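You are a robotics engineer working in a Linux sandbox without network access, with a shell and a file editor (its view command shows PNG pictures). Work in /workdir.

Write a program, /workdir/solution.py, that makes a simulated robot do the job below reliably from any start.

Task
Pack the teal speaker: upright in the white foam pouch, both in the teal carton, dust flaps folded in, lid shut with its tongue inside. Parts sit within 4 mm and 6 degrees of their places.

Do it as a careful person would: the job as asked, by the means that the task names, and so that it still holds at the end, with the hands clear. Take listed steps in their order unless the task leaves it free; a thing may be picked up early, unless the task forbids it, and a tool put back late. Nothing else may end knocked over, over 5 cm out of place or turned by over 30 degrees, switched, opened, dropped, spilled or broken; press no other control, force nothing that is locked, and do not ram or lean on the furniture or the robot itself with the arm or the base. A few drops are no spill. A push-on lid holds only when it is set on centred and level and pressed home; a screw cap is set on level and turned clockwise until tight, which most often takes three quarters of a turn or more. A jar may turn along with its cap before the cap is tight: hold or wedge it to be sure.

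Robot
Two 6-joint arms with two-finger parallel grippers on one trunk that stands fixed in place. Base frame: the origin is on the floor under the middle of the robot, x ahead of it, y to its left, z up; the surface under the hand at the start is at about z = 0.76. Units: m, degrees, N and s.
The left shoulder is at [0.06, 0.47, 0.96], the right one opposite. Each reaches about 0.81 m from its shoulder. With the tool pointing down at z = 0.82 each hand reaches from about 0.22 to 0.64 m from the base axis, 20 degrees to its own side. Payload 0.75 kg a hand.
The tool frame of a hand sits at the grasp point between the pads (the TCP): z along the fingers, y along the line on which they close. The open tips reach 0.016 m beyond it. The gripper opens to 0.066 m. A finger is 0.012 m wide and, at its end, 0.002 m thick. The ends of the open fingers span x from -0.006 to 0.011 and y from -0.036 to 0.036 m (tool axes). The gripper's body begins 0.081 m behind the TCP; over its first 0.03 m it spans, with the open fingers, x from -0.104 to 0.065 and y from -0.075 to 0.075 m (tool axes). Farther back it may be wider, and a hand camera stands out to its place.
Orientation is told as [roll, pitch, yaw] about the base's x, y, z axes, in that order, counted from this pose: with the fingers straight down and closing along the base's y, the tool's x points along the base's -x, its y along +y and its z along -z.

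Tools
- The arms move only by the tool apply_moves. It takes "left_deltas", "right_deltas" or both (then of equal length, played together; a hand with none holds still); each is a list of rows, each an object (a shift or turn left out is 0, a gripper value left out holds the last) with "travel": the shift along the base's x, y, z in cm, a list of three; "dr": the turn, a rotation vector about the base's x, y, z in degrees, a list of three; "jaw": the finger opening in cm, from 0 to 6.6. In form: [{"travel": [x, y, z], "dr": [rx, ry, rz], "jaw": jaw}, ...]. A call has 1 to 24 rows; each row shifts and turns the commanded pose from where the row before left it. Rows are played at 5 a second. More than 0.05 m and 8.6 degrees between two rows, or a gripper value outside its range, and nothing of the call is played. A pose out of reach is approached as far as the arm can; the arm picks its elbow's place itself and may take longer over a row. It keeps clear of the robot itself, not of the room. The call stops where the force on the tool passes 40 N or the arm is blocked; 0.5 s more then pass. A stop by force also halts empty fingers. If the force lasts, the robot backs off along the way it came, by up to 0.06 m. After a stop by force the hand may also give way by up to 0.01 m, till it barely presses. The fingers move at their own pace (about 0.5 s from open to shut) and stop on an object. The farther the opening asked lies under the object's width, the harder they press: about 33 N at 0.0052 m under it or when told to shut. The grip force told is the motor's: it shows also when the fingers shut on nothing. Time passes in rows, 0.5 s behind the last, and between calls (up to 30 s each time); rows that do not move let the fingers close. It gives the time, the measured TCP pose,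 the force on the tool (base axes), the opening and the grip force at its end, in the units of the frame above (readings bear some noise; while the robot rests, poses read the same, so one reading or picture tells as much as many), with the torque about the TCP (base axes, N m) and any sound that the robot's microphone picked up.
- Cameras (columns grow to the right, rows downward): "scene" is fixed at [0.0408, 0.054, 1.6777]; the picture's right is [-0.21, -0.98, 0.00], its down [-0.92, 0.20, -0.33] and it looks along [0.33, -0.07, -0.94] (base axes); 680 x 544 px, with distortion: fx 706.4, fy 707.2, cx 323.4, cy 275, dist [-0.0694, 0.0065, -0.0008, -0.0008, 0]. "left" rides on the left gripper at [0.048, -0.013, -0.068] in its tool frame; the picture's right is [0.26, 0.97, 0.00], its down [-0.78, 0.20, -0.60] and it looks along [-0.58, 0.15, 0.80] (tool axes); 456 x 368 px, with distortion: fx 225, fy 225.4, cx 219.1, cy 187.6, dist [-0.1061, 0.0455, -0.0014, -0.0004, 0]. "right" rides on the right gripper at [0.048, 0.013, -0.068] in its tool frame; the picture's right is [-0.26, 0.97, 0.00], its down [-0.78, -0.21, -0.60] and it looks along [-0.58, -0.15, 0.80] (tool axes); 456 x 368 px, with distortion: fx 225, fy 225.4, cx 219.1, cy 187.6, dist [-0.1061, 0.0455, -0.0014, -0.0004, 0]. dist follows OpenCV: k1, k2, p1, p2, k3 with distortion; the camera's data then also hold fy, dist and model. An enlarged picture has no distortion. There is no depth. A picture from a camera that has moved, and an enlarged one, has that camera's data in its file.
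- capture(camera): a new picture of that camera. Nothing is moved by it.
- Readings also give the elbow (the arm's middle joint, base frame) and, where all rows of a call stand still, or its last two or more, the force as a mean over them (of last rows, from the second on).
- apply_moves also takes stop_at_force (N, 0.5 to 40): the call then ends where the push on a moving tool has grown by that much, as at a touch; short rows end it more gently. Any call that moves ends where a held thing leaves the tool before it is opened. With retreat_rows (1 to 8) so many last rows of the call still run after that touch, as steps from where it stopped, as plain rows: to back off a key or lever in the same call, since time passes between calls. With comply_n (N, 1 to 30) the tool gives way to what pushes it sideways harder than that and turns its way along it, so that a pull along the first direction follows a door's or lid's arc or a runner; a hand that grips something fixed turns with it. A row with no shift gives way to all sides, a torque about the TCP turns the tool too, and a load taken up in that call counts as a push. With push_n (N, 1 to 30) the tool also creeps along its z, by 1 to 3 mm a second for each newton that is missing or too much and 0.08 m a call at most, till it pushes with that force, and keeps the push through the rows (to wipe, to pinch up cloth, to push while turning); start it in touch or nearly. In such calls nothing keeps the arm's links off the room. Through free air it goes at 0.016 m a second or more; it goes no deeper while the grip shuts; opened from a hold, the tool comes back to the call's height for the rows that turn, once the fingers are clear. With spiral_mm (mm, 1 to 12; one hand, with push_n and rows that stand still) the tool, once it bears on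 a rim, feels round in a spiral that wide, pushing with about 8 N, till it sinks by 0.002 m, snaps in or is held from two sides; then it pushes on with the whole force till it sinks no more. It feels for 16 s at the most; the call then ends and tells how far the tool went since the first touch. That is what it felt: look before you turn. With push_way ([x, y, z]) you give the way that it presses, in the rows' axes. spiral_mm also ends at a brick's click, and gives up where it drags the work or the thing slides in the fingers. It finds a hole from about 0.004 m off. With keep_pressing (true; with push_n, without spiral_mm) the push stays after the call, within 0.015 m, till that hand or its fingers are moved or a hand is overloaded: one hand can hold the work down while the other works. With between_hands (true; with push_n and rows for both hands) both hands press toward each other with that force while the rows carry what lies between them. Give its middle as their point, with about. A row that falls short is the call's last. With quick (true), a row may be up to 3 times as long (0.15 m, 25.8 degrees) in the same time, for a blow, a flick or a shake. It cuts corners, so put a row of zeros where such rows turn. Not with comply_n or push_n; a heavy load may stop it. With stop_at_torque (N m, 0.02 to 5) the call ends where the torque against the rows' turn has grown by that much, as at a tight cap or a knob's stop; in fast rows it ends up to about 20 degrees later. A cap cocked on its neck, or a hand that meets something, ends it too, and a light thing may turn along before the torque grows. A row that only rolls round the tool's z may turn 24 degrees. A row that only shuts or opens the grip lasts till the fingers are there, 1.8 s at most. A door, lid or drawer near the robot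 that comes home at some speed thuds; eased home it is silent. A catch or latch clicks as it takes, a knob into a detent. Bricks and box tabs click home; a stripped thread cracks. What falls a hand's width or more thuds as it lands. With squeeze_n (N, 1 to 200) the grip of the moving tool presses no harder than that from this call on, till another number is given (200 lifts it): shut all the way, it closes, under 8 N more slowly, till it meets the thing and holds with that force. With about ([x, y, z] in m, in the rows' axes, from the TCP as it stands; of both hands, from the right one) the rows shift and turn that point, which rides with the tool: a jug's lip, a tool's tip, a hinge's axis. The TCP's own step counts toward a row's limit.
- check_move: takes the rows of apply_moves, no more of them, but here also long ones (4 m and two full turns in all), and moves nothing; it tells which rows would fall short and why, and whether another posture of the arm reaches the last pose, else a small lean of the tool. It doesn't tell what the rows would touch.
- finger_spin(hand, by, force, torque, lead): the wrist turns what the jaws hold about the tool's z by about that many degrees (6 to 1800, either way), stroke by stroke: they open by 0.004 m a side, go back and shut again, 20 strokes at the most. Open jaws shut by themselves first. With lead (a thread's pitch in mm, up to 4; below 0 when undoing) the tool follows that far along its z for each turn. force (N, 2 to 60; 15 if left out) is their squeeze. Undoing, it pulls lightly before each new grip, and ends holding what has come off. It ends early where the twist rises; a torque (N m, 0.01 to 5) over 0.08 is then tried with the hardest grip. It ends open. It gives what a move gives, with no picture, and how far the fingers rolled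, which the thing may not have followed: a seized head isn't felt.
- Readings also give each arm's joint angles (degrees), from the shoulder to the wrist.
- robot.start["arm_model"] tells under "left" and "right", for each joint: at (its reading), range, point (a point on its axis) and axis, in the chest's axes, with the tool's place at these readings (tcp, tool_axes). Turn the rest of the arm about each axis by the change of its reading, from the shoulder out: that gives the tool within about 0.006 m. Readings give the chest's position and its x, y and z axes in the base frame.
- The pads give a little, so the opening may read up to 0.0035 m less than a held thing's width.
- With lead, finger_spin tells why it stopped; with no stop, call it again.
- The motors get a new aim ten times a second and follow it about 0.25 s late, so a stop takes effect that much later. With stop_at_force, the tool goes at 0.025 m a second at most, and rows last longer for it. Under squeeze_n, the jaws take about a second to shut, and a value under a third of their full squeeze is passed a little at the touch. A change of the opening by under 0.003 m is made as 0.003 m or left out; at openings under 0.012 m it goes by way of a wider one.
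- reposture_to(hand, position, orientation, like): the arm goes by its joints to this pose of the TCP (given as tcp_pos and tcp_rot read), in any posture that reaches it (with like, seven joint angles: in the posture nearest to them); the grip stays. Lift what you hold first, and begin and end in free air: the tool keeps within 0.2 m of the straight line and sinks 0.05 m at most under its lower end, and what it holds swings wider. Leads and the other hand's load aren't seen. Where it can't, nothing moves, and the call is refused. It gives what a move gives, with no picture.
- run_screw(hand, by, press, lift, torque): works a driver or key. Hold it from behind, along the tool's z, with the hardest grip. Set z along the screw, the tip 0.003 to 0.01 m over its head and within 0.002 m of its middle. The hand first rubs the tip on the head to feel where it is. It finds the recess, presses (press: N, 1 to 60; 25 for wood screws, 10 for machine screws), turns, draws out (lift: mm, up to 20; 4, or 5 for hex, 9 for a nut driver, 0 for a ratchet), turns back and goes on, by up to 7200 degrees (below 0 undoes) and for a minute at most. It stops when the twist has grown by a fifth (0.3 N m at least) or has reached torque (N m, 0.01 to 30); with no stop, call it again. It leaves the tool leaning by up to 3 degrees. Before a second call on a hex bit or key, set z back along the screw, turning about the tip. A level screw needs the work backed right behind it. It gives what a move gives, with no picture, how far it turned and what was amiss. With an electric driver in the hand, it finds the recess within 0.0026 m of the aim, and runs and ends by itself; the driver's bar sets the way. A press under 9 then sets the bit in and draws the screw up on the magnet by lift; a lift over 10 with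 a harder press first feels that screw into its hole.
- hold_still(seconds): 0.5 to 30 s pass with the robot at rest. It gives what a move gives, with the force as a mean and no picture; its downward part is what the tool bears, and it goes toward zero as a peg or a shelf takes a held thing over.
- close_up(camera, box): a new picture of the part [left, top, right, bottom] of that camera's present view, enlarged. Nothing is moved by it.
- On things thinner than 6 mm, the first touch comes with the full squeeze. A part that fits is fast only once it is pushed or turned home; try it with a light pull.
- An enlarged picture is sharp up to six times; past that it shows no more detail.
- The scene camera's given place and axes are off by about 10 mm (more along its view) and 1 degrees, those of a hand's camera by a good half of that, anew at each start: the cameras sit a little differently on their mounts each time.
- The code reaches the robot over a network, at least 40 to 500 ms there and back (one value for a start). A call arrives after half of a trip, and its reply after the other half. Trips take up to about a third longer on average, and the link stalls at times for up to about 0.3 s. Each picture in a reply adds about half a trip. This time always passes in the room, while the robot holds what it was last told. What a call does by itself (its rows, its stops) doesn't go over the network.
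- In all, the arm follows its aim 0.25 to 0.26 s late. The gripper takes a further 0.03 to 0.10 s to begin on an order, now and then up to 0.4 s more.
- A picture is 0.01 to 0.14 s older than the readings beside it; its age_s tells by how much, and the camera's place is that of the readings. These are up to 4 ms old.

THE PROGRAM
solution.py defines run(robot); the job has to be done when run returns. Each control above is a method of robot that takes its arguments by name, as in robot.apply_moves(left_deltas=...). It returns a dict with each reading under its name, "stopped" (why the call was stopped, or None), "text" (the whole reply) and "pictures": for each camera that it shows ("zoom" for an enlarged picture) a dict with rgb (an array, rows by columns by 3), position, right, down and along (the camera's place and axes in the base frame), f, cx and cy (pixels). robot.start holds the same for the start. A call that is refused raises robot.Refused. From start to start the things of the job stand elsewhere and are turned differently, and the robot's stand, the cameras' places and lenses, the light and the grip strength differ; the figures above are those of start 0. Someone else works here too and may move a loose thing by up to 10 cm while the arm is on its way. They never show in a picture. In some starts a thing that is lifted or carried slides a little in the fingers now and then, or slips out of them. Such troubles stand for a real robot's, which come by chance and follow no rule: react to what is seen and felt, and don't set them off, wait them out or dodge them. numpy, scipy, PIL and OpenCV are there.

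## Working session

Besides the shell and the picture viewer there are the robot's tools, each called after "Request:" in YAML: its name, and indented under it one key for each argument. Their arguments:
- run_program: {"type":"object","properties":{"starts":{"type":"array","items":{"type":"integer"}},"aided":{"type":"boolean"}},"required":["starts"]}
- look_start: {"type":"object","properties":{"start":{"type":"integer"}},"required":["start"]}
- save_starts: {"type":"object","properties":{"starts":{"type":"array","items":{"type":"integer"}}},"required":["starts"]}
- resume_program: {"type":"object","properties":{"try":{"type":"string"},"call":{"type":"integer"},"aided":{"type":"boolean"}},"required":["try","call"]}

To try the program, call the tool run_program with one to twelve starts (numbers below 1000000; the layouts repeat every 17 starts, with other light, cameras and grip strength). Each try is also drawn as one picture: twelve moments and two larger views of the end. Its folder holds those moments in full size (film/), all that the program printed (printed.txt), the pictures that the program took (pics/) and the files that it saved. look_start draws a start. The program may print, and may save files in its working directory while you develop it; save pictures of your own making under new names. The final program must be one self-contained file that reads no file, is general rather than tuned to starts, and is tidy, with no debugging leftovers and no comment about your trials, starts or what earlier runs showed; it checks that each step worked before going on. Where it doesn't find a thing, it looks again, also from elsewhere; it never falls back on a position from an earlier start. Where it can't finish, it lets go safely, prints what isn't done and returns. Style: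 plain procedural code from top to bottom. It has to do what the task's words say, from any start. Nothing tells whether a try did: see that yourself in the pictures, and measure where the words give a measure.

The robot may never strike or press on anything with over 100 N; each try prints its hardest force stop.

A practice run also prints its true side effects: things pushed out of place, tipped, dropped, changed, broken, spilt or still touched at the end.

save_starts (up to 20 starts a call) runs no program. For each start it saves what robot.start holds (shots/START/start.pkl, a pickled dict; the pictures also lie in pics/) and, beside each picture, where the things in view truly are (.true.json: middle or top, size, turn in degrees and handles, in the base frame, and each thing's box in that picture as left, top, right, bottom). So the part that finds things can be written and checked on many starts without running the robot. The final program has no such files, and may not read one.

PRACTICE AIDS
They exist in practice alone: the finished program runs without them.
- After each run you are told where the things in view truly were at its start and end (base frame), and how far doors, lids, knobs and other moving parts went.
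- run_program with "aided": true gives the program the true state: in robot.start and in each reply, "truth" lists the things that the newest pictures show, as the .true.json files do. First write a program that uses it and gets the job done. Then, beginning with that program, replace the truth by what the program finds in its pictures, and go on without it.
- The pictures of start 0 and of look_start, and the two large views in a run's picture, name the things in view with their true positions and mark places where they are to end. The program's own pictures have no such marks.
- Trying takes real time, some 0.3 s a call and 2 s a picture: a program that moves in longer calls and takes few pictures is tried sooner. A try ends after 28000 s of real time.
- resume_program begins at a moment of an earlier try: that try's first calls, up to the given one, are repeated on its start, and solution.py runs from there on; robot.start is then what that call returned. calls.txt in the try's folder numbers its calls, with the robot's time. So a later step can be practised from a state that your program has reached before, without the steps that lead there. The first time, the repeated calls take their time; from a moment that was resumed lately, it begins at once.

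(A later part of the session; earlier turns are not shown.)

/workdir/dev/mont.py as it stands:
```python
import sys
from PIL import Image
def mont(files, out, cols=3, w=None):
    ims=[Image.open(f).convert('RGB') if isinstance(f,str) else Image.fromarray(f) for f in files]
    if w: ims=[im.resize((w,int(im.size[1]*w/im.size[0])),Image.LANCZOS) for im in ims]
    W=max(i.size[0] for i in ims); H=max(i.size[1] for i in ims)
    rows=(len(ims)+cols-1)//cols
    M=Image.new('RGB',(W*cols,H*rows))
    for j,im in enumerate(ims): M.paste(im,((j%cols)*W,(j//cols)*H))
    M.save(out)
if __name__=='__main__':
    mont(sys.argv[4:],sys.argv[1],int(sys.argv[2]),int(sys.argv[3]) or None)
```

Request:
resume_program:
  try: "066_start73"
  call: 32
  aided: true

```text
start 73: the program ran to its end; ended at 353 s after 80 calls; force stops 0; side effects: none; picture: runs/072_start73/film.png
truly, at the start (base frame, m): teal carton middle [0.398, 0.143, 0.819], turned 32.0 degrees; white foam pouch middle [0.481, -0.149, 0.805], turned -92.0 degrees; teal speaker middle [0.348, -0.042, 0.808], turned 95.0 degrees; right teal dust flap middle [0.342, 0.106, 0.889], turned to 132.0 degrees (shut 0.0, open 90.0); tongue of the teal carton middle [0.44, 0.076, 0.926], turned to 100.0 degrees (shut 90.0, open 0.0); teal carton lid middle [0.429, 0.092, 0.899], turned to 140.1 degrees (shut 0.0, open 90.0); left teal dust flap middle [0.456, 0.177, 0.889], turned to 132.0 degrees (shut 0.0, open 90.0); volume knob middle [0.604, 0.083, 0.85], turned to 60.0 degrees (shut 0.0, open 120.0); power key middle [0.607, 0.056, 0.846], slid to -0.0 (shut 0.0, open 0.002); portable speaker middle [0.605, 0.058, 0.802], turned -86.0 degrees; left dust flap middle [0.673,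 0.156, 0.894], turned to 90.0 degrees (shut 0.0, open 90.0); carrying strap middle [0.608, 0.014, 0.809], turned to -0.0 degrees (shut 0.0, open 180.0); check scale tare button middle [0.324, -0.435, 0.779], slid to -0.0 (shut 0.0, open 0.002); volume knob middle [0.613, -0.037, 0.85], turned to 60.0 degrees (shut 0.0, open 120.0); right dust flap middle [0.671, 0.268, 0.894], turned to 90.0 degrees (shut 0.0, open 90.0); tuck flap middle [0.703, 0.212, 0.952], turned to 12.0 degrees (shut 90.0, open 0.0)
truly, at the end (base frame, m): teal carton middle [0.398, 0.143, 0.819], turned 32.0 degrees; white foam pouch middle [0.481, -0.149, 0.805], turned -92.0 degrees; teal speaker middle [0.292, -0.042, 0.786], turned 61.0 degrees; right teal dust flap middle [0.342, 0.106, 0.889], turned to 132.0 degrees (shut 0.0, open 90.0); tongue of the teal carton middle [0.44, 0.076, 0.926], turned to 100.0 degrees (shut 90.0, open 0.0); teal carton lid middle [0.429, 0.092, 0.899], turned to 140.1 degrees (shut 0.0, open 90.0); check scale middle [0.41, -0.38, 0.769], turned -90.0 degrees; left teal dust flap middle [0.456, 0.177, 0.889], turned to 132.0 degrees (shut 0.0, open 90.0); volume knob middle [0.615, -0.157, 0.85], turned to 60.0 degrees (shut 0.0, open 120.0); power key middle [0.617, -0.184, 0.846], slid to -0.0 (shut 0.0, open 0.002); power key middle [0.612, -0.064, 0.846], slid to -0.0 (shut 0.0, open 0.002); carrying strap middle [0.605, -0.106, 0.809], turned to -0.0 degrees (shut 0.0, open 180.0); volume knob middle [0.613, -0.037, 0.85], turned to 60.0 degrees (shut 0.0, open 120.0); portable speaker middle [0.615, -0.182, 0.802], turned -87.0 degrees; portable speaker middle [0.61, -0.062, 0.802], turned -96.0 degrees; carrying strap middle [0.617, -0.226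, 0.809], turned to -0.0 degrees (shut 0.0, open 180.0)
truly, parts that move: right teal dust flap turns from 0 (shut) to 90 (open) degrees: 132 at the start, 132 to 132 on the way, 132 at the end; tongue of the teal carton turns from 90 (shut) to 0 (open) degrees: 100 at the start, 100 to 100 on the way, 100 at the end; teal carton lid turns from 0 (shut) to 90 (open) degrees: 140.1 at the start, 140.1 to 140.1 on the way, 140.1 at the end; left teal dust flap turns from 0 (shut) to 90 (open) degrees: 132 at the start, 132 to 132 on the way, 132 at the end; volume knob turns from 0 (shut) to 120 (open) degrees: 60 at the start, 60 to 60 on the way, 60 at the end; power key slides from 0 (shut) to 2 (open) mm: -0 at the start, -0 to -0 on the way, -0 at the end; left dust flap turns from 0 (shut) to 90 (open) degrees: 90 at the start, 90 to 90 on the way, 90 at the end; carrying strap turns from 0 (shut) to 180 (open) degrees: -0 at the start, -0 to -0 on the way, -0 at the end
The speaker has fallen over.
trouble the foot of the fallen speaker is not made out pou [481, -149, 805] -92.0 t0 spe [292, -42, 786] 61.0 t90
The speaker has fallen over.
trouble the foot of the fallen speaker is not made out pou [481, -149, 805] -92.0 t0 spe [292, -42, 786] 61.0 t90
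The speaker has fallen over.
trouble the foot of the fallen speaker is not made out pou [481, -149, 805] -92.0 t0 spe [292, -42, 786] 61.0 t90
```

```bash
cd /workdir && grep -E "FOOT|ROLL|STROKE|FAIL|!|look r fallen|bench (sp|fa)" $(ls -d runs/*_start73 | tail -1)/dbg.txt | cut -c1-190
```

```text
[40] bench speaker fit 22 q0.18 None spe [292, -42, 786] 61.0 t90
[43] bench speaker fit 24 q0.10 None spe [292, -42, 786] 61.0 t90
[46] bench speaker fit 26 q0.06 None spe [292, -42, 786] 61.0 t90
[49] bench speaker fit 31 q0.10 None spe [292, -42, 786] 61.0 t90
[52] bench speaker fit 33 q0.18 None spe [292, -42, 786] 61.0 t90
[54] bench fallen speaker fit 41 q0.23 [293. -46.  61.] 
[56] look r fallen speaker fit 42 q0.74 change [ 1.7 -1.8 -0.4  0.2] tilt [-0. -0.]
[60] FAIL find_foot the foot of the fallen speaker is not made out fit 52 0.0
[60] FAIL take_stock the foot of the fallen speaker is not made out fit 52 0.0
[66] bench speaker fit 75 q0.18 None spe [292, -42, 786] 61.0 t90
[69] bench speaker fit 77 q0.06 None spe [292, -42, 786] 61.0 t90
[72] bench speaker fit 79 q0.07 None spe [292, -42, 786] 61.0 t90
[75] bench speaker fit 83 q0.27 None spe [292, -42, 786] 61.0 t90
[78] bench speaker fit 85 q0.18 None spe [292, -42, 786] 61.0 t90
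[80] bench fallen speaker fit 93 q0.23 [293. -46.  61.] 
[82] look r fallen speaker fit 94 q0.75 change [ 2.  -1.7 -0.4  0.2] tilt [-0. -0.]
[86] FAIL find_foot the foot of the fallen speaker is not made out fit 104 0.0
[86] FAIL take_stock the foot of the fallen speaker is not made out fit 104 0.0
[92] bench speaker fit 127 q0.18 None spe [292, -42, 786] 61.0 t90
[95] bench speaker fit 129 q0.11 None spe [292, -42, 786] 61.0 t90
[98] bench speaker fit 131 q0.06 None spe [292, -42, 786] 61.0 t90
[101] bench speaker fit 136 q0.12 None spe [292, -42, 786] 61.0 t90
[104] bench speaker fit 138 q0.18 None spe [292, -42, 786] 61.0 t90
[106] bench fallen speaker fit 146 q0.22 [293. -46.  61.] 
[108] look r fallen speaker fit 147 q0.74 change [ 1.8 -2.  -0.3  0.1] tilt [-0. -0.]
[112] FAIL find_foot the foot of the fallen speaker is not made out fit 157 0.0
[112] FAIL take_stock the foot of the fallen speaker is not made out fit 157 0.0
```

```bash
cd /workdir && D=runs/072_start73; python dev/mont.py /tmp/m.png 4 380 $D/fit_04[2-9].jpg $D/fit_05[0-2].jpg
```

```text
(no output)
```

View /tmp/m.png

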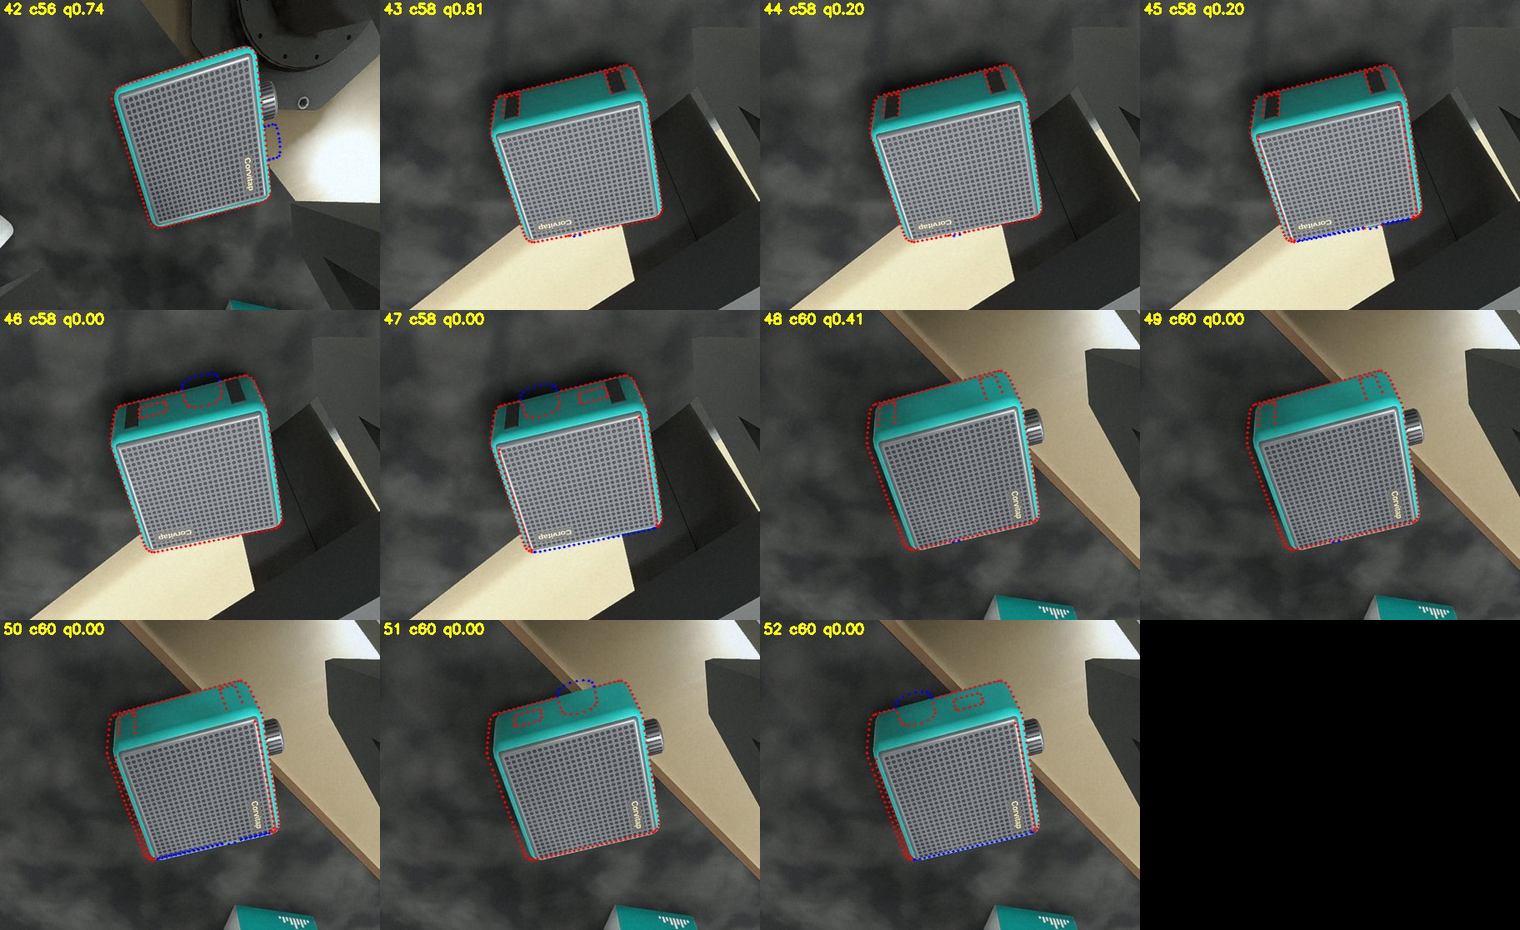

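```bash
cd /workdir; cat solution.py; cat dev/exp.py; cat src/i_stand.py; cat src/z_run.py
```

```text
import sys; sys.path.insert(0, '/workdir/dev')
from exp import run
import sys; sys.path.insert(0, '/workdir/dev')
import dbg
from dbg import *
m = dbg.m
RUN, CK, CALL = '066_start73', 31, 32
GOALS = [(0.36, -0.06, 10, 1), (0.37, -0.04, 100, -1), (0.34, -0.12, -60, 1), (0.36, -0.10, -30, -1)]
def topple(arm, things, way):
    """press on the top near one long edge and drag"""
    U = things['speaker']['pose'] @ (FLIPS[1] if way < 0 else np.eye(4))
    yaw = min((np.pi / 2, -np.pi / 2), key=lambda y: abs(joints_for(arm, tips_at(U, [0, 0, 0.09], y))[5]))
    P = [tips_at(U, p, yaw) for p in ([0, 0.012, 0.10], [0, 0.012, 0.076], [0, 0.068, 0.07], [0, 0.068, 0.15])]
    m.move(arm, [lifted(arm, P[0], OVER_ALL), P[0]], jaw=0.062); m.settle(arm, P[0], TIP)
    m.move(arm, P[1:], step=0.012, touching=True)
def run(robot):
    start = robot.start
    robot, arms, things, bench = dbg.restore(robot, RUN, CK)
    S['calls'] = CALL
    left, arm = arms
    tool = tool_read(start, 'right'); arm.update(q=inverse(arm, tool), aim=tool, held=None, gap=0.0)
    for goal in GOALS + [None]:
        for _ in range(3):
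            try: m.take_stock(robot, arms, things, bench); print('OK', state(['speaker', 'pouch']), now(), flush=True); break
            except Trouble as e: print('trouble', e, state(['speaker', 'pouch']), flush=True)
        else: return
        if goal is None: return
        place = frame(rz(goal[2] * DEG), [*goal[:2], TABLE])
        cost, a, hold, place = best_way(grips([arm], things, 'speaker'), obstacles(things, but=['speaker']), [place @ f for f in FLIPS], (0.02, 0))
        try: m.carry(arms, things, 'speaker', a, hold, place); topple(arm, things, goal[3] * np.sign(np.cos(yaw_of(place) - goal[2] * DEG)))
        except Trouble as e: print('carry trouble', e)
        print('toppled', state(['speaker']))
# ---------------------------------------------------------------- standing a fallen speaker up
# Lying, it is too wide for the fingers, so they press on it near its foot and roll it up over that edge.
# Places in this part are in its frame.

ROLL = np.array([(0, -0.032, 0.064), (0, -0.032, 0.036), (0, -0.060, 0.035), (0, -0.076, 0.027), (0, -0.090, 0.030)])
ROLL_LEAN = -20 * DEG
ROLL_PATCH = np.array([[(-0.046, -0.080, -1), (0.046, 0.060, 1)]])     # where it may get to meanwhile
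DRAG_HEIGHT = 0.043


def find_foot(arm, things):
    """Turn the fallen speaker's pose the right way, by the feet or the knob on a side that faces the arm."""
    fallen, found = things[FALLEN], []

    def marks(edges):
        return is_strong(edges) & (edges['low'] == DARK) & (np.abs(edges['P'][:, 1]) > 0.0424)

    for side in (fallen['pose'] @ frame(rz(quarter * np.pi / 2)) for quarter in range(4)):
        if np.sin(bearing(arm, side[:3, 3]) - yaw_of(side)) > 0:
            move(arm, [within_reach(arm, tips_at(side, [0, -0.12, OVER_ALL], np.pi / 2), TIP, 25 * DEG)])
            pic, view = hand_picture(arm, apply(side, padded(fallen['mesh'], 0.015)))
            others = in_hand(arm) + meshes_of(things, view, but=[FALLEN])
            T = fit(pic, fallen_mesh, inv(view) @ side, fallen['form'], others, STANDING + FORM_SPREAD[FALLEN])[0]
            for flip, form in itertools.product(FLIPS, (np.zeros(1), np.full(1, np.pi))):
                quality = fit(pic, fallen_mesh, T @ flip, form, others, [0.001] * 6 + [1e-4], 0.002, marks)[2]
                found.append((side @ flip, form, quality))
    pose, _, quality = best_of(found)
    if quality < 0.5:
        raise Trouble('the foot of the fallen speaker is not made out')
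    fallen['pose'] = pose


def way_to_roll(arm, things, area):
    """The best place to roll the speaker up at, and the hand's yaw for it."""
    fallen, points = things[FALLEN], obstacles(things, but=[FALLEN])
    start, found = fallen['pose'], []
    beyond = [(area[1, 0] + 0.02, y, TABLE + z) for y in np.arange(-0.4, 0.4, 0.02) for z in (0.05, 0.1)]
    points, beside = np.r_[points, beyond], min(room_from_above(points, fallen, start), 0.005)
    for step in grid(0.14, 0.02):
        place = frame(p=step) @ start
        patch = apply(place, rect(*ROLL_PATCH[0, :, 0], *ROLL_PATCH[0, :, 1]) @ np.eye(2, 3))[:, :2]
        free = all(room_from_above(points, fallen, blend(start, place, u)) >= beside for u in (0.1, 0.3, 0.5, 0.75))
        if free and room(points, place, ROLL_PATCH) > 0.01 and (patch > area[0]).all() and (patch < area[1]).all():
            for yaw in (np.pi / 2, -np.pi / 2):
                poses = [tips_at(place, point, yaw, ROLL_LEAN) for point in ROLL[[1, -1]]]
                poses += [tips_at(pose, [0, 0, DRAG_HEIGHT], yaw) for pose in (start, place) if norm(step) > 0.01]
                cost = norm(step) / 0.02 + sum(pose_cost(arm, points, H, TIP, 4 * DEG) for H in poses)
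                found.append((cost, place, yaw))
    cost, place, yaw = min(found, key=lambda entry: entry[0], default=(np.inf, None, None))
    if cost == np.inf:
        raise Trouble('there is no room to stand the speaker up')
    return place, yaw


def stroke(arm, things, poses):
    """Come to the first of some poses from above, pass through the rest and rise."""
    poses = [within_reach(arm, H, TIP, 6 * DEG) for H in poses]
    move(arm, [lifted(arm, poses[0], OVER_ALL), poses[0]], jaw=0.05)
    settle(arm, poses[0], TIP, below=0.003)
    move(arm, poses[1:], step=0.005, touching=True)
    move(arm, [lifted(arm, hand(arm), OVER_ALL)], step=0.015)


def stand_up(arm, things, area):
    """Roll the fallen speaker onto its foot; where that needs more room, drag it there first."""
    fallen = things[FALLEN]
    view_from_above(arm, things, FALLEN, bearing(arm, fallen['pose'][:3, 3]), doubt=0.03)
    find_foot(arm, things)
    place, yaw = way_to_roll(arm, things, area)
    view_from_above(arm, things, FALLEN, yaw_of(place) + yaw)
    if norm((place - fallen['pose'])[:2, 3]) > 0.01:
        stroke(arm, things, [tips_at(pose, [0, 0, height], yaw) for pose, height in
                             ((fallen['pose'], ROLL[0, 2]), (fallen['pose'], DRAG_HEIGHT), (place, DRAG_HEIGHT))])
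        fallen['pose'] = place
        view_from_above(arm, things, FALLEN)
        if norm((place - fallen['pose'])[:2, 3]) > 0.015:
            raise Trouble('the fallen speaker did not slide along')
    stroke(arm, things, [tips_at(fallen['pose'], point, yaw, ROLL_LEAN) for point in ROLL])


# ---------------------------------------------------------------- the job

def distance(arm, thing):
    return norm((thing['pose'][:3, 3] - arm['shoulder'])[:2])


def nearest(arms, thing):
    return min((arm for arm in arms if not arm['held']), key=lambda arm: distance(arm, thing))


def make_ready(arms, arm, things):
    """Clear the way for an arm, and calibrate it if this is its first turn."""
    for other in arms:
        if other is not arm:
            park(other)
    if not arm['ready']:
        names = [name for name in things if name != 'speaker' and things[name]['pose'] is not None]
        get_ready(arm, things, min(names, key=lambda name: distance(arm, things[name]) - 0.15 * (name == 'pouch')))


def withdraw(arms):
    """Open the fingers that hold nothing, and park both hands; the carton is stood down where it is."""
    for arm in arms:
        drive(arm, [], touching=True)
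        if arm['held'] and arm['held']['name'] == 'carton':
            move(arm, [shift(z=TABLE - apply(hand(arm), lowest_point(arm))[2]) @ hand(arm)], step=0.01, touching=True)
            let_go(arm)
        if arm['held'] and arm['gap'] < 0.03:
            forget_load(arm)
        if arm['shut'] and not arm['held']:
            set_jaw(arm, min(arm['gap'] + 0.014, WIDE))
        park(arm)
        if not arm['held'] and arm['gap'] < 0.06:
            set_jaw(arm, WIDE, squeeze_n=200)


def empty_hands(arms, things, area):
    """Set down what a hand still holds, at a free place or else where it came from."""
    for arm in arms:
        if arm['held']:
            place = way_aside([arm], things, area, arm['held']['name'])[3]
            set_down(arm, things, arm['origin'] if place is None else place)


def survey(arms, things, bench, pic):
    """Lay out the work area; the first look of a hand shows the scene camera's error."""
    area, sighted = work_area(pic, things), things['pouch']['pose']
    make_ready(arms, nearest(arms, things['pouch']), things)
    error = (things['pouch']['pose'] - sighted)[:2, 3]
    for name in ('speaker', 'carton'):
        things[name]['pose'] = shift(*error) @ things[name]['pose']
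    bench.update(area=area + error, error=error)
    things['carton']['berth'] = frame(rz(5 * DEG), [max(0.35, bench['area'][0, 0] + 0.062), 0.135, TABLE])


def scene_picture(robot, bench):
    """A picture of the scene, and the camera's pose put right by its error."""
    pic = robot.capture(camera='scene')['pictures']['scene']
    return pic, shift(*bench['error']) @ camera_of(pic)


def find_fallen(robot, arms, things, bench):
    """Look for a speaker that has fallen over and stand it up; returns its pose as then seen, or None."""
    fallen = new_thing(FALLEN)
    fallen['pose'] = find(arms, fallen, *scene_picture(robot, bench))
    if fallen['pose'] is None:
        return None
    print('The speaker has fallen over.')
    arm, around = nearest(arms, fallen), {**things, FALLEN: fallen}
    make_ready(arms, arm, things)
    stand_up(arm, around, bench['area'])
    withdraw(arms)
    return find(arms, things['speaker'], *scene_picture(robot, bench))


def take_stock(robot, arms, things, bench):
    """Find every thing anew, also one that has dropped into its container, and free the hands."""
    withdraw(arms)
    (pic, view), first = scene_picture(robot, bench), dict(transfers(things)[:1])
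    for name in ('carton', 'pouch', 'speaker'):
        thing = things.get(name)
        if thing is None or any(arm['held'] is thing for arm in arms):
            continue
        thing['touches'] += 1
        if name in first and bench['area'] is not None and things[first[name]]['pose'] is not None:
            arm, thing['pose'] = nearest(arms, things[first[name]]), None
            make_ready(arms, arm, things)
            if is_seated(arm, things, name, first[name]):
                continue
        pose = find(arms, thing, pic, view)
        if pose is None and name == 'speaker' and bench['area'] is not None:
            pose = find_fallen(robot, arms, things, bench)
        if pose is None:
            raise Trouble('the %s is not in sight' % name)
        thing['pose'] = pose
        if name == 'pouch' and thing['contents']:
            arm = nearest(arms, thing)
            make_ready(arms, arm, things)
            if not shows_speaker(arm, things, name):
                thing.update(contents=[], seats=thing['seats'][:0])
                things['speaker'] = new_thing('speaker')
    if bench['area'] is None:
        survey(arms, things, bench, pic)
    empty_hands(arms, things, bench['area'])


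def carry(arms, things, name, arm, hold, goal):
    """Bring a thing into a container, which the hand first measures with its view free, or to a place."""
    make_ready(arms, arm, things)
    if isinstance(goal, str):
        place = best_way([(0, arm, hold)], obstacles({}), [things[goal]['pose'] @ flip for flip in FLIPS],
                         (HEIGHT[goal], HEIGHT[goal] / 3))[3]
        view_from_above(arm, things, goal, None if place is None else yaw_of(place @ inv(hold) @ frame(DOWN)), 0.03)
        pick(arm, things, name, hold)
        put_into(arm, things, goal)
    else:
        pick(arm, things, name, hold)
        set_down(arm, things, goal)


def pack(arms, things, area):
    """Put the speaker into the pouch and the pouch into the carton, and have that at its berth."""
    carton = things['carton']
    if carton['contents'] and carton['form'][LID] < 120 * DEG:
        return
    for _ in range(18):
        step = centring_move(arms, things)
        if not step and not transfers(things) and at_berth(carton):
            return
        carry(arms, things, *(step or next_move(arms, things, area)))
    raise Trouble('the things were moved about to no end')


def run(robot):
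    arms = [new_arm(robot, side) for side in ('left', 'right')]
    things = {name: new_thing(name) for name in ('speaker', 'pouch', 'carton')}
    bench, shut = dict(area=None, error=np.zeros(2)), False
    for _ in range(8):
        try:
            take_stock(robot, arms, things, bench)
            pack(arms, things, bench['area'])
            for arm in arms[::-1]:
                make_ready(arms, arm, things)
            shut_carton(arms, things)
            shut = True
            break
        except (Trouble, robot.Refused) as trouble:
            print('Going on from a new look:', trouble)
    try:
        withdraw(arms)
        empty_hands(arms, things, bench['area'])
        withdraw(arms)
    except (Trouble, robot.Refused) as trouble:
        print('The hands are not clear:', trouble)
    undone = ['the %s is not in the %s' % pair for pair in transfers(things)] + ['the carton is not shut'] * (not shut)
    for name, off in zip(('pouch', 'speaker'), norm(things['carton']['seats'], axis=1)):
        print('The %s was last seen %.1f mm from its place.' % (name, 1000 * off))
        undone += ['the %s is not within 4 mm of its place' % name] * int(off > 0.004)
    print('Not done: ' + ', '.join(undone) if undone else 'The speaker is packed and the carton is shut.')
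```

```bash
cd /workdir; cat src/a_base.py src/b_shapes.py src/c_vision.py
```

```text
"""Pack the teal speaker into the foam pouch and the teal carton, and shut the carton.

The things are found by fitting their outlines to pictures. Each hand calibrates itself
from its own camera before it touches anything, and every step is checked by a new look.
Poses are 4x4 matrices, lengths are in metres and angles in radians.
"""
import itertools

import cv2
import numpy as np
from numpy.linalg import inv, norm
from scipy.optimize import least_squares
from scipy.spatial.transform import Rotation

DEG = np.pi / 180
TABLE = 0.76


class Trouble(Exception):
    """A step did not go as meant; the job goes on from a new look at the bench."""


# ---------------------------------------------------------------- geometry

def rx(a):
    c, s = np.cos(a), np.sin(a)
    return np.array([[1, 0, 0], [0, c, -s], [0, s, c]])


def ry(a):
    c, s = np.cos(a), np.sin(a)
    return np.array([[c, 0, s], [0, 1, 0], [-s, 0, c]])


def rz(a):
    c, s = np.cos(a), np.sin(a)
    return np.array([[c, -s, 0], [s, c, 0], [0, 0, 1]])


def frame(R=np.eye(3), p=(0, 0, 0)):
    T = np.eye(4)
    T[:3, :3], T[:3, 3] = R, p
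    return T


def shift(x=0, y=0, z=0):
    return frame(p=(x, y, z))


def apply(T, points):
    return np.asarray(points) @ T[:3, :3].T + T[:3, 3]


def unit(v):
    return v / np.maximum(norm(v, axis=-1, keepdims=True), 1e-12)


def turn(vector):
    return Rotation.from_rotvec(vector).as_matrix()


def from_six(x):
    return frame(turn(x[3:]), x[:3])


def to_six(T):
    return np.r_[T[:3, 3], Rotation.from_matrix(T[:3, :3]).as_rotvec()]


def blend(A, B, u):
    step = to_six(inv(A) @ B)
    return A @ from_six(u * step)


def yaw_of(T):
    return np.arctan2(T[1, 0] - T[0, 1], T[0, 0] + T[1, 1])


def tilt_of(T):
    return np.arccos(np.clip(T[2, 2], -1, 1))


def levelled(T, height):
    """The pose stood upright about the point at that height on its axis."""
    return frame(rz(yaw_of(T)), apply(T, [0, 0, height]) - [0, 0, height])


# ---------------------------------------------------------------- shapes
# A mesh has vertices V, triangles F, their colours C and edges E (two vertices, two
# triangles). A thing's frame lies in the middle of its foot, with x along its length.
# Its 'form' holds what can change in its shape: the carton's folds, the foam's width.

NOTHING, DARK, SHADE, TEAL, WHITE = range(5)
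FALLEN = 'fallen speaker'
HEIGHT = {'speaker': 0.085, 'pouch': 0.090, 'carton': 0.117, FALLEN: 0.052}
HALF_SIZE = {'speaker': (0.0435, 0.026), 'pouch': (0.0504, 0.031), 'carton': (0.0565, 0.035), FALLEN: (0.0435, 0.0425)}
FLAP_HINGE, FLAP_LENGTH = (0.0555, 0.116), 0.038
LID_HINGE, LID_LENGTH, TONGUE_LENGTH = (-0.034, 0.118), 0.0667, 0.016
FLAPS, LID, TONGUE = (0, 1), 2, 3                    # the folds: flap at +x, flap at -x, lid, tongue
OPEN_FOLDS = np.array([132, 132, 141, 100]) * DEG
LATER_FOLDS = np.array([[42, 42, 141, 100], [42, 42, 100, 35], [10, 10, 28, 40], [0, 0, 0, 88]]) * DEG
TIP = np.array([0.0036, 0, 0.016])                   # middle of the fingertips, tool axes
WIDE = 0.066
FLIPS = (np.eye(4), frame(rz(np.pi)))


def loft(loops, colours, T=np.eye(4)):
    """A closed mesh through loops of points; colours are: first cap, each band, last cap."""
    n, last = len(loops[0]), (len(loops) - 1) * len(loops[0])
    faces = [(0, i + 1, i, colours[0]) for i in range(1, n - 1)]
    faces += [(last, last + i, last + i + 1, colours[-1]) for i in range(1, n - 1)]
    for k, i in itertools.product(range(len(loops) - 1), range(n)):
        a, b = k * n + i, k * n + (i + 1) % n
        faces += [(a, b, b + n, colours[k + 1]), (a, b + n, a + n, colours[k + 1])]
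    V, F, C = apply(T, np.concatenate(loops)), np.array(faces)[:, :3], np.array(faces)[:, 3]
    if np.linalg.det(V[F]).sum() < 0:
        F = F[:, ::-1]
    sides = {}
    for f, corners in enumerate(F):
        for i in range(3):
            sides.setdefault(tuple(sorted((corners[i], corners[i - 1]))), []).append(f)
    return dict(V=V, F=F, C=C, E=np.array([ends + tuple(f) for ends, f in sides.items()]))


def join(meshes):
    nv = np.cumsum([0] + [len(m['V']) for m in meshes])
    nf = np.cumsum([0] + [len(m['F']) for m in meshes])
    return dict(V=np.concatenate([m['V'] for m in meshes]),
                C=np.concatenate([m['C'] for m in meshes]),
                F=np.concatenate([m['F'] + v for m, v in zip(meshes, nv)]),
                E=np.concatenate([m['E'] + [v, v, f, f] for m, v, f in zip(meshes, nv, nf)]))


def moved(mesh, T):
    return dict(mesh, V=apply(T, mesh['V']))


def rect(x0, x1, y0, y1):
    return [(x0, y0), (x1, y0), (x1, y1), (x0, y1)]


def rounded(a, b, r, z, n=4):
    return [(sx * (a - r) + r * np.cos(u + k * np.pi / 2), sy * (b - r) + r * np.sin(u + k * np.pi / 2), z)
            for k, (sx, sy) in enumerate([(1, 1), (-1, 1), (-1, -1), (1, -1)])
            for u in np.linspace(0, np.pi / 2, n)]


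def slab(outline, z0, z1, colours, T=np.eye(4)):
    return loft([[(x, y, z) for x, y in outline] for z in (z0, z1)], colours, T)


def speaker_mesh(form=()):
    a, b, h, r = HALF_SIZE['speaker'][0], 0.0252, HEIGHT['speaker'], 0.0062
    levels = [(r - r * np.sin(u), r - r * np.cos(u)) for u in np.linspace(0.12, np.pi / 2, 4)]
    levels += [(inset, h - z) for inset, z in levels[::-1]]
    body = loft([rounded(a - i, b - i, r - i, z) for i, z in levels], [TEAL] * 9)
    grille = loft([rounded(0.0392, 0.0378, 0.004, y, 3) for y in (0.023, 0.0268)], [DARK] * 3,
                  frame(rx(np.pi / 2), [0, 0, 0.042]))
    knob = slab([(0.0104 * np.cos(u) - 0.0121, 0.0104 * np.sin(u)) for u in np.arange(16) * np.pi / 8],
                h, 0.0953, [DARK] * 3)
    key = slab(rect(0.0098, 0.0254, -0.0058, 0.0058), h, 0.0867, [DARK] * 3)
    return join([body, grille, knob, key])


def fallen_mesh(form):
    """The speaker lying with its knob towards y; its form is 0 with the grille down and a half turn with it up."""
    feet = [slab(rect(x, x + 0.009, -0.0148, 0.0148), -0.0004, 0.001, [DARK] * 3) for x in (-0.035, 0.026)]
    return moved(join([speaker_mesh(), *feet]),
                 frame(rx(-np.pi / 2) @ rz(np.pi + form[0]), [0, -HALF_SIZE[FALLEN][1], HEIGHT[FALLEN] / 2]))


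def pouch_mesh(form):
    (a, b), h, r, w = HALF_SIZE['pouch'], HEIGHT['pouch'], 0.0077, 0.0031
    return loft([rounded(a, b, r, 0), rounded(a, b, r, h), rounded(a - w, b - w, r - w, h),
                 rounded(a - w, b - w, r - w, w)], [WHITE, WHITE, WHITE, SHADE, SHADE], np.diag([1, *form, 1, 1]))


def carton_mesh(folds):
    """The carton with its flaps, lid and tongue; a lowered lid darkens what is under it."""
    (a, b), h, w, band, up = HALF_SIZE['carton'], HEIGHT['carton'], 0.0015, 0.096, rx(np.pi / 2)
    shade, teal, white = (SHADE, TEAL, WHITE) if folds[LID] > 60 * DEG else (DARK, DARK, DARK)
    flaps, body = [], [slab(rect(-a, a, -b, b), 0, w, [DARK, DARK, shade])]
    for end, fold in zip((1, -1), folds):
        wall = frame(rz((end + 1) * np.pi / 2) @ up)
        body.append(slab(rect(-a, a, 0, band), b - w, b, [shade, SHADE, WHITE], wall))
        body.append(slab(rect(-a, a, band, h), b - w, b, [shade, SHADE, TEAL], wall))
        body.append(slab(rect(-b, b, 0, FLAP_HINGE[1]), a - w, a + 1e-5, [shade, TEAL, TEAL],
                         frame(rz(end * np.pi / 2) @ up)))
        flap = [(0, -0.033), (-end * FLAP_LENGTH, -0.0297), (-end * FLAP_LENGTH, 0.020), (0, 0.0335)]
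        flaps.append(slab(flap, -w / 2, w / 2, [white, white, teal],
                          frame(ry(end * fold), [end * FLAP_HINGE[0], 0, FLAP_HINGE[1]])))
    hinge = frame(rx(folds[LID]), [0, *LID_HINGE])
    lid = slab(rect(-a, a, 0, LID_LENGTH - w / 2), -w / 2, w / 2, [white, WHITE, TEAL], hinge)
    half = [(0.0545, 0), (0.0545, TONGUE_LENGTH / 2), (0.048, TONGUE_LENGTH)]
    tongue = slab(half + [(-x, y) for x, y in half[::-1]], -w / 2, w / 2, [white, WHITE, WHITE],
                  hinge @ frame(rx(-folds[TONGUE]), [0, LID_LENGTH, 0]))
    return join([*body, *flaps, lid, tongue])


def fingers_mesh(form):
    sections = [(0.016, rect(-0.0014, 0.0086, -0.0002, 0.0016)),
                (-0.038, rect(-0.0222, 0.018, 0.0059, 0.0291)),
                (-0.060, rect(-0.030, 0.026, 0.008, 0.032))]
    return join([loft([[(x, side * (form[0] / 2 + y), z) for x, y in outline] for z, outline in sections],
                      [DARK] * 4) for side in (1, -1)])


BUILD = {'speaker': speaker_mesh, 'pouch': pouch_mesh, 'carton': carton_mesh, FALLEN: fallen_mesh}
FIRST_FORM = {'speaker': np.zeros(0), 'pouch': np.ones(1), 'carton': OPEN_FOLDS, FALLEN: np.zeros(1)}


# ---------------------------------------------------------------- vision
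# Poses and meshes in this part are in the camera's frame.

def camera_of(pic):
    x = unit(np.asarray(pic['right']))
    z = unit(pic['along'] - x * (x @ pic['along']))
    return frame(np.stack([x, np.cross(z, x), z], 1), pic['position'])


def pixels(pic, P):
    z = np.maximum(P[..., 2], 1e-3)
    x, y = P[..., 0] / z, P[..., 1] / z
    if 'dist' in pic:
        k1, k2, p1, p2, k3 = pic['dist']
        r2 = np.minimum(x * x + y * y, 3)
        g = 1 + r2 * (k1 + r2 * (k2 + r2 * k3))
        x, y = (x * g + 2 * p1 * x * y + p2 * (r2 + 2 * x * x),
                y * g + p1 * (r2 + 2 * y * y) + 2 * p2 * x * y)
    return np.stack([pic['f'] * x + pic['cx'], pic.get('fy', pic['f']) * y + pic['cy']], -1)


def in_view(pic, uv, margin=4):
    return ((uv > margin) & (uv < np.array(pic['rgb'].shape[1::-1]) - 1 - margin)).all(-1)


def channels(pic):
    """Whiteness, tealness and log brightness of a picture."""
    if 'channels' not in pic:
        rgb = cv2.GaussianBlur(pic['rgb'].astype(np.float32), (0, 0), 0.8) / 255
        teal = np.clip(rgb[..., 1:].min(2) - rgb[..., 0], 0, 1) * 1.6
        pic['channels'] = np.stack([rgb.min(2), teal, np.log(rgb.mean(2) + 0.1)], -1)
    return pic['channels']


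def sample(image, uv):
    rows = np.float32(uv).reshape(-1, uv.shape[-2], 2)
    values = [cv2.remap(image, part, None, cv2.INTER_LINEAR, borderMode=cv2.BORDER_REPLICATE)
              for part in np.array_split(rows, 1 + len(rows) // 30000)]
    return np.concatenate(values).reshape(uv.shape[:-1] + image.shape[2:])


def first_hit(mesh, rays):
    """How far along each ray the mesh is met (in ray lengths), its colour there and the triangle."""
    corners = mesh['V'][mesh['F']]
    volume = np.linalg.det(corners)
    front = volume < 0
    corners = corners[front]
    a, b, c = (np.float32(rays) @ np.float32(np.cross(corners[:, i], corners[:, i - 1]).T) for i in range(3))
    nearness = np.where((a >= 0) & (b >= 0) & (c >= 0), (a + b + c) / -volume[front], 0)
    best, face = nearness.max(1), np.flatnonzero(front)[nearness.argmax(1)]
    return 1 / np.maximum(best, 1e-6), np.where(best > 0, mesh['C'][face], NOTHING), face


def pick_rows(table, keep):
    return {key: column[keep] for key, column in table.items()}


def outline(mesh, T, others=(), step=0.003):
    """The visible edge points P of a mesh at pose T, in the mesh's own frame.

    Each lies at the share u between two vertices. The normal N points from the colour 'low' to
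    the colour 'high'.
    """
    mesh = moved(mesh, T)
    V, E, C = mesh['V'], mesh['E'], mesh['C']
    front = np.linalg.det(V[mesh['F']]) < 0
    one, two = front[E[:, 2]], front[E[:, 3]]
    E = E[(one != two) | (one & two & (C[E[:, 2]] != C[E[:, 3]]))]
    start, span = V[E[:, 0]], V[E[:, 1]] - V[E[:, 0]]
    count = np.round(norm(np.cross(unit(start), span), axis=1) / step + 0.15).astype(int)
    k = np.repeat(np.arange(len(E)), count)
    u = (np.concatenate([np.arange(n) for n in count]) + 0.5) / count[k]
    P = start[k] + u[:, None] * span[k]
    N = unit(np.cross(P, span[k]))
    rays = np.concatenate([P + 0.0006 * N, P - 0.0006 * N, P])
    depth, (a, b, _), face = (column.reshape(3, -1) for column in first_hit(join([mesh, *others]), rays))
    hidden = (1 - depth) * norm(P, axis=1)
    keep = (a != b) & (hidden[2] < 0.003) & ((hidden < 0.008) | (face < len(C))).all(0) & (P[:, 2] > 0.02)
    N = np.where((a > b)[:, None], N, -N)
    return pick_rows(dict(P=apply(inv(T), P), N=N @ T[:3, :3], high=np.maximum(a, b), low=np.minimum(a, b),
                          ends=E[k, :2], u=u[:, None]), keep)


def is_bright(edges):
    return edges['high'] > DARK


def is_strong(edges):
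    """Which edge points have a bright colour against a dark one, or teal against any."""
    high, low = edges['high'], edges['low']
    return (high == TEAL) | (low == TEAL) | ((high > DARK) & (low <= DARK))


def contrast(edges, rise):
    """The rise across each edge point in the channels that tell its two colours apart."""
    high, low = edges['high'][:, None], edges['low'][:, None]
    return np.select([high == TEAL, low == TEAL, high == DARK],
                     [rise[..., 1], rise[..., 0] - rise[..., 1], np.abs(rise[..., 2])], rise[..., 0])


def on_screen(pic, T, edges):
    P = apply(T, edges['P'])
    uv = pixels(pic, P)
    along = unit(pixels(pic, P + 1e-4 * np.cross(unit(P), edges['N'] @ T[:3, :3].T)) - uv)
    return uv, np.stack([along[:, 1], -along[:, 0]], 1)


def match_edges(pic, T, edges, reach):
    """For each edge point, the picture's edge within reach pixels: its place, normal and weight."""
    uv, n = on_screen(pic, T, edges)
    each = np.arange(len(uv))
    s = np.arange(-int(reach) - 3.0, int(reach) + 4)
    line = uv[:, None] + s[None, :, None] * n[:, None]
    profile = sum(sample(channels(pic), line + k * (n[:, None, ::-1] * [1, -1])) for k in (-1.5, 0, 1.5)) / 3
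    rise = contrast(edges, profile[:, 2:] - profile[:, :-2])
    peak = (rise[:, 1:-1] >= rise[:, 2:]) & (rise[:, 1:-1] >= rise[:, :-2])
    j = (peak * np.minimum(rise[:, 1:-1], 0.25 + 0.1 * rise[:, 1:-1]) * np.exp(-0.7 * (s[2:-2] / reach) ** 2)).argmax(1)
    a, b, c = (rise[each, j + k] for k in range(3))
    offset = s[j + 2] + np.clip(0.5 * (a - c) / np.minimum(a - 2 * b + c, -1e-6), -0.5, 0.5)
    weight = np.clip((b - 0.015) / 0.08, 0, 1) * peak[each, j] * in_view(pic, uv)
    weight *= np.where((edges['high'] == WHITE) & (edges['low'] == SHADE), 0.5, 1)
    return uv + offset[:, None] * n, n, weight


def fit(pic, build, T, form, others, spread, reach=0.008, use=None):
    """Refine a pose and a form by the picture's edges; spread tells how far each may change.

    Returns both, and the share of the visible outline that the picture bears out.
    """
    middle = frame(p=build(form)['V'].mean(0))
    before, after, x = T @ middle, inv(middle), np.r_[np.zeros(6), form]
    start, prior = x, np.diag(np.asarray(spread) ** -2.0)
    scale = pic['f'] / norm(before[:3, 3])
    for width in np.geomspace(reach, 0.0008, 7):
        width = max(width * scale, 2.5)
        mesh = build(form)
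        edges = outline(mesh, T, others)
        edges = pick_rows(edges, (use or is_bright)(edges))
        if len(edges['P']) < 10:
            return T, form, 0
        goal, n, weight = match_edges(pic, T, edges, width)
        bends = np.zeros((*edges['P'].shape, len(form)))
        for k, change in enumerate(np.eye(len(form))):
            slope = ((build(form + 1e-4 * change)['V'] - mesh['V']) / 1e-4)[edges['ends']]
            bends[..., k] = slope[:, 0] + edges['u'] * (slope[:, 1] - slope[:, 0])

        def miss(x):
            P = apply(before @ from_six(x[:6]) @ after, edges['P'] + bends @ (x[6:] - form))
            return ((pixels(pic, P) - goal) * n).sum(1)

        for part in (0.6, 0.4, 0.3, 0.25):
            r = miss(x)
            J = np.stack([miss(x + 1e-5 * v) - r for v in np.eye(len(x))], 1) / 1e-5
            w = weight / (1 + (r / (part * width)) ** 2) ** 2 / (0.6 * width) ** 2
            x = x - np.linalg.solve(J.T @ (J * w[:, None]) + prior, J.T @ (w * r) + prior @ (x - start))
        good = (np.abs(miss(x)) < max(1.5, 0.0008 * scale)) & (weight > 0.2)
        T, form = before @ from_six(x[:6]) @ after, x[6:]
    counted = in_view(pic, goal) & (True if use else is_strong(edges))
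    return T, form, (good & counted).sum() / max(counted.sum(), 30)


def best_of(fits):
    return max(fits, key=lambda entry: entry[2], default=(None, None, 0))


def support(pic, mesh, T, others, shifts):
    """How well the picture shows each strong edge point in view, from -1 to 1, for each shift."""
    edges = outline(mesh, T, others, step=0.006)
    edges = pick_rows(edges, is_strong(edges))
    if len(edges['P']) < 4:
        return np.zeros((1, len(shifts)))
    across = on_screen(pic, T, edges)[1][:, None] * max(1.5, 0.0025 * pic['f'] / norm(T[:3, 3]))
    uv = pixels(pic, apply(T, edges['P'])[:, None] + shifts)
    rise = sample(channels(pic), uv + across) - sample(channels(pic), uv - across)
    return np.clip(contrast(edges, rise) / 0.25, -1, 1) * in_view(pic, uv)


def search(pic, mesh, T, shifts, yaws, others=()):
    """The best of some shifts and turns about the pose T, as (score, pose)."""
    found = []
    for yaw in yaws:
        score = support(pic, mesh, T @ frame(rz(yaw)), others, shifts @ T[:3, :3].T).mean(0)
        found.append((score.max(), T @ frame(rz(yaw), shifts[score.argmax()])))
    return max(found, key=lambda entry: entry[0])


def search_folds(pic, T, folds, others):
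    """Try all angles of each of the carton's folds in turn for the best match of teal and white.

    White does not speak for a dust flap, as the pale floor may lie behind it.
    """
    rays = apply(T, [0, -0.02, HEIGHT['carton']]) + grid(0.12, 0.003) @ rz(0.3)
    rays = rays[in_view(pic, pixels(pic, rays))]
    white, teal, _ = sample(channels(pic), pixels(pic, rays)[None])[0].T
    teal, white = np.clip((teal - 0.6 * white - 0.1) / 0.1, -1, 1), np.clip((white - 0.35) / 0.1, -1, 1)
    behind, colour_behind, _ = first_hit(join(others), rays)

    def score(trial):
        depth, colour, _ = first_hit(moved(carton_mesh(trial), T), rays)
        colour = np.where(depth < behind, colour, colour_behind)
        gain = np.minimum(white, 0 if part in FLAPS else 1)[colour == WHITE].sum() + teal[colour == TEAL].sum()
        return gain - 20 * min(norm(trial - folds), 0.5)

    for part in (LID, *FLAPS, TONGUE, LID):
        trials = np.tile(folds, (33, 1))
        trials[:, part] = np.linspace(0, OPEN_FOLDS[part] + 12 * DEG, len(trials))
        folds = max([folds, *trials], key=score)
    return folds


def grid(span, step, axes=2):
    line = np.arange(-span, span + step / 2, step)
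    return np.stack(np.meshgrid(line, line, line if axes == 3 else 0), -1).reshape(-1, 3)


def enlarge(robot, name, lens, points, margin=6):
    """An enlarged picture round some points, or None if they are out of the camera's view."""
    size = np.array(lens['rgb'].shape[1::-1])
    uv = pixels(lens, points)
    low, high = np.maximum(uv.min(0) - margin, 0), np.minimum(uv.max(0) + margin, size)
    if (high - low).min() < 20:
        return None
    return robot.close_up(camera=name, box=[int(v) for v in (*low, *high)])['pictures']['zoom']


def padded(mesh, pad):
    """The corners of a box round the mesh."""
    return np.array(list(itertools.product(*zip(mesh['V'].min(0) - pad, mesh['V'].max(0) + pad))))
```

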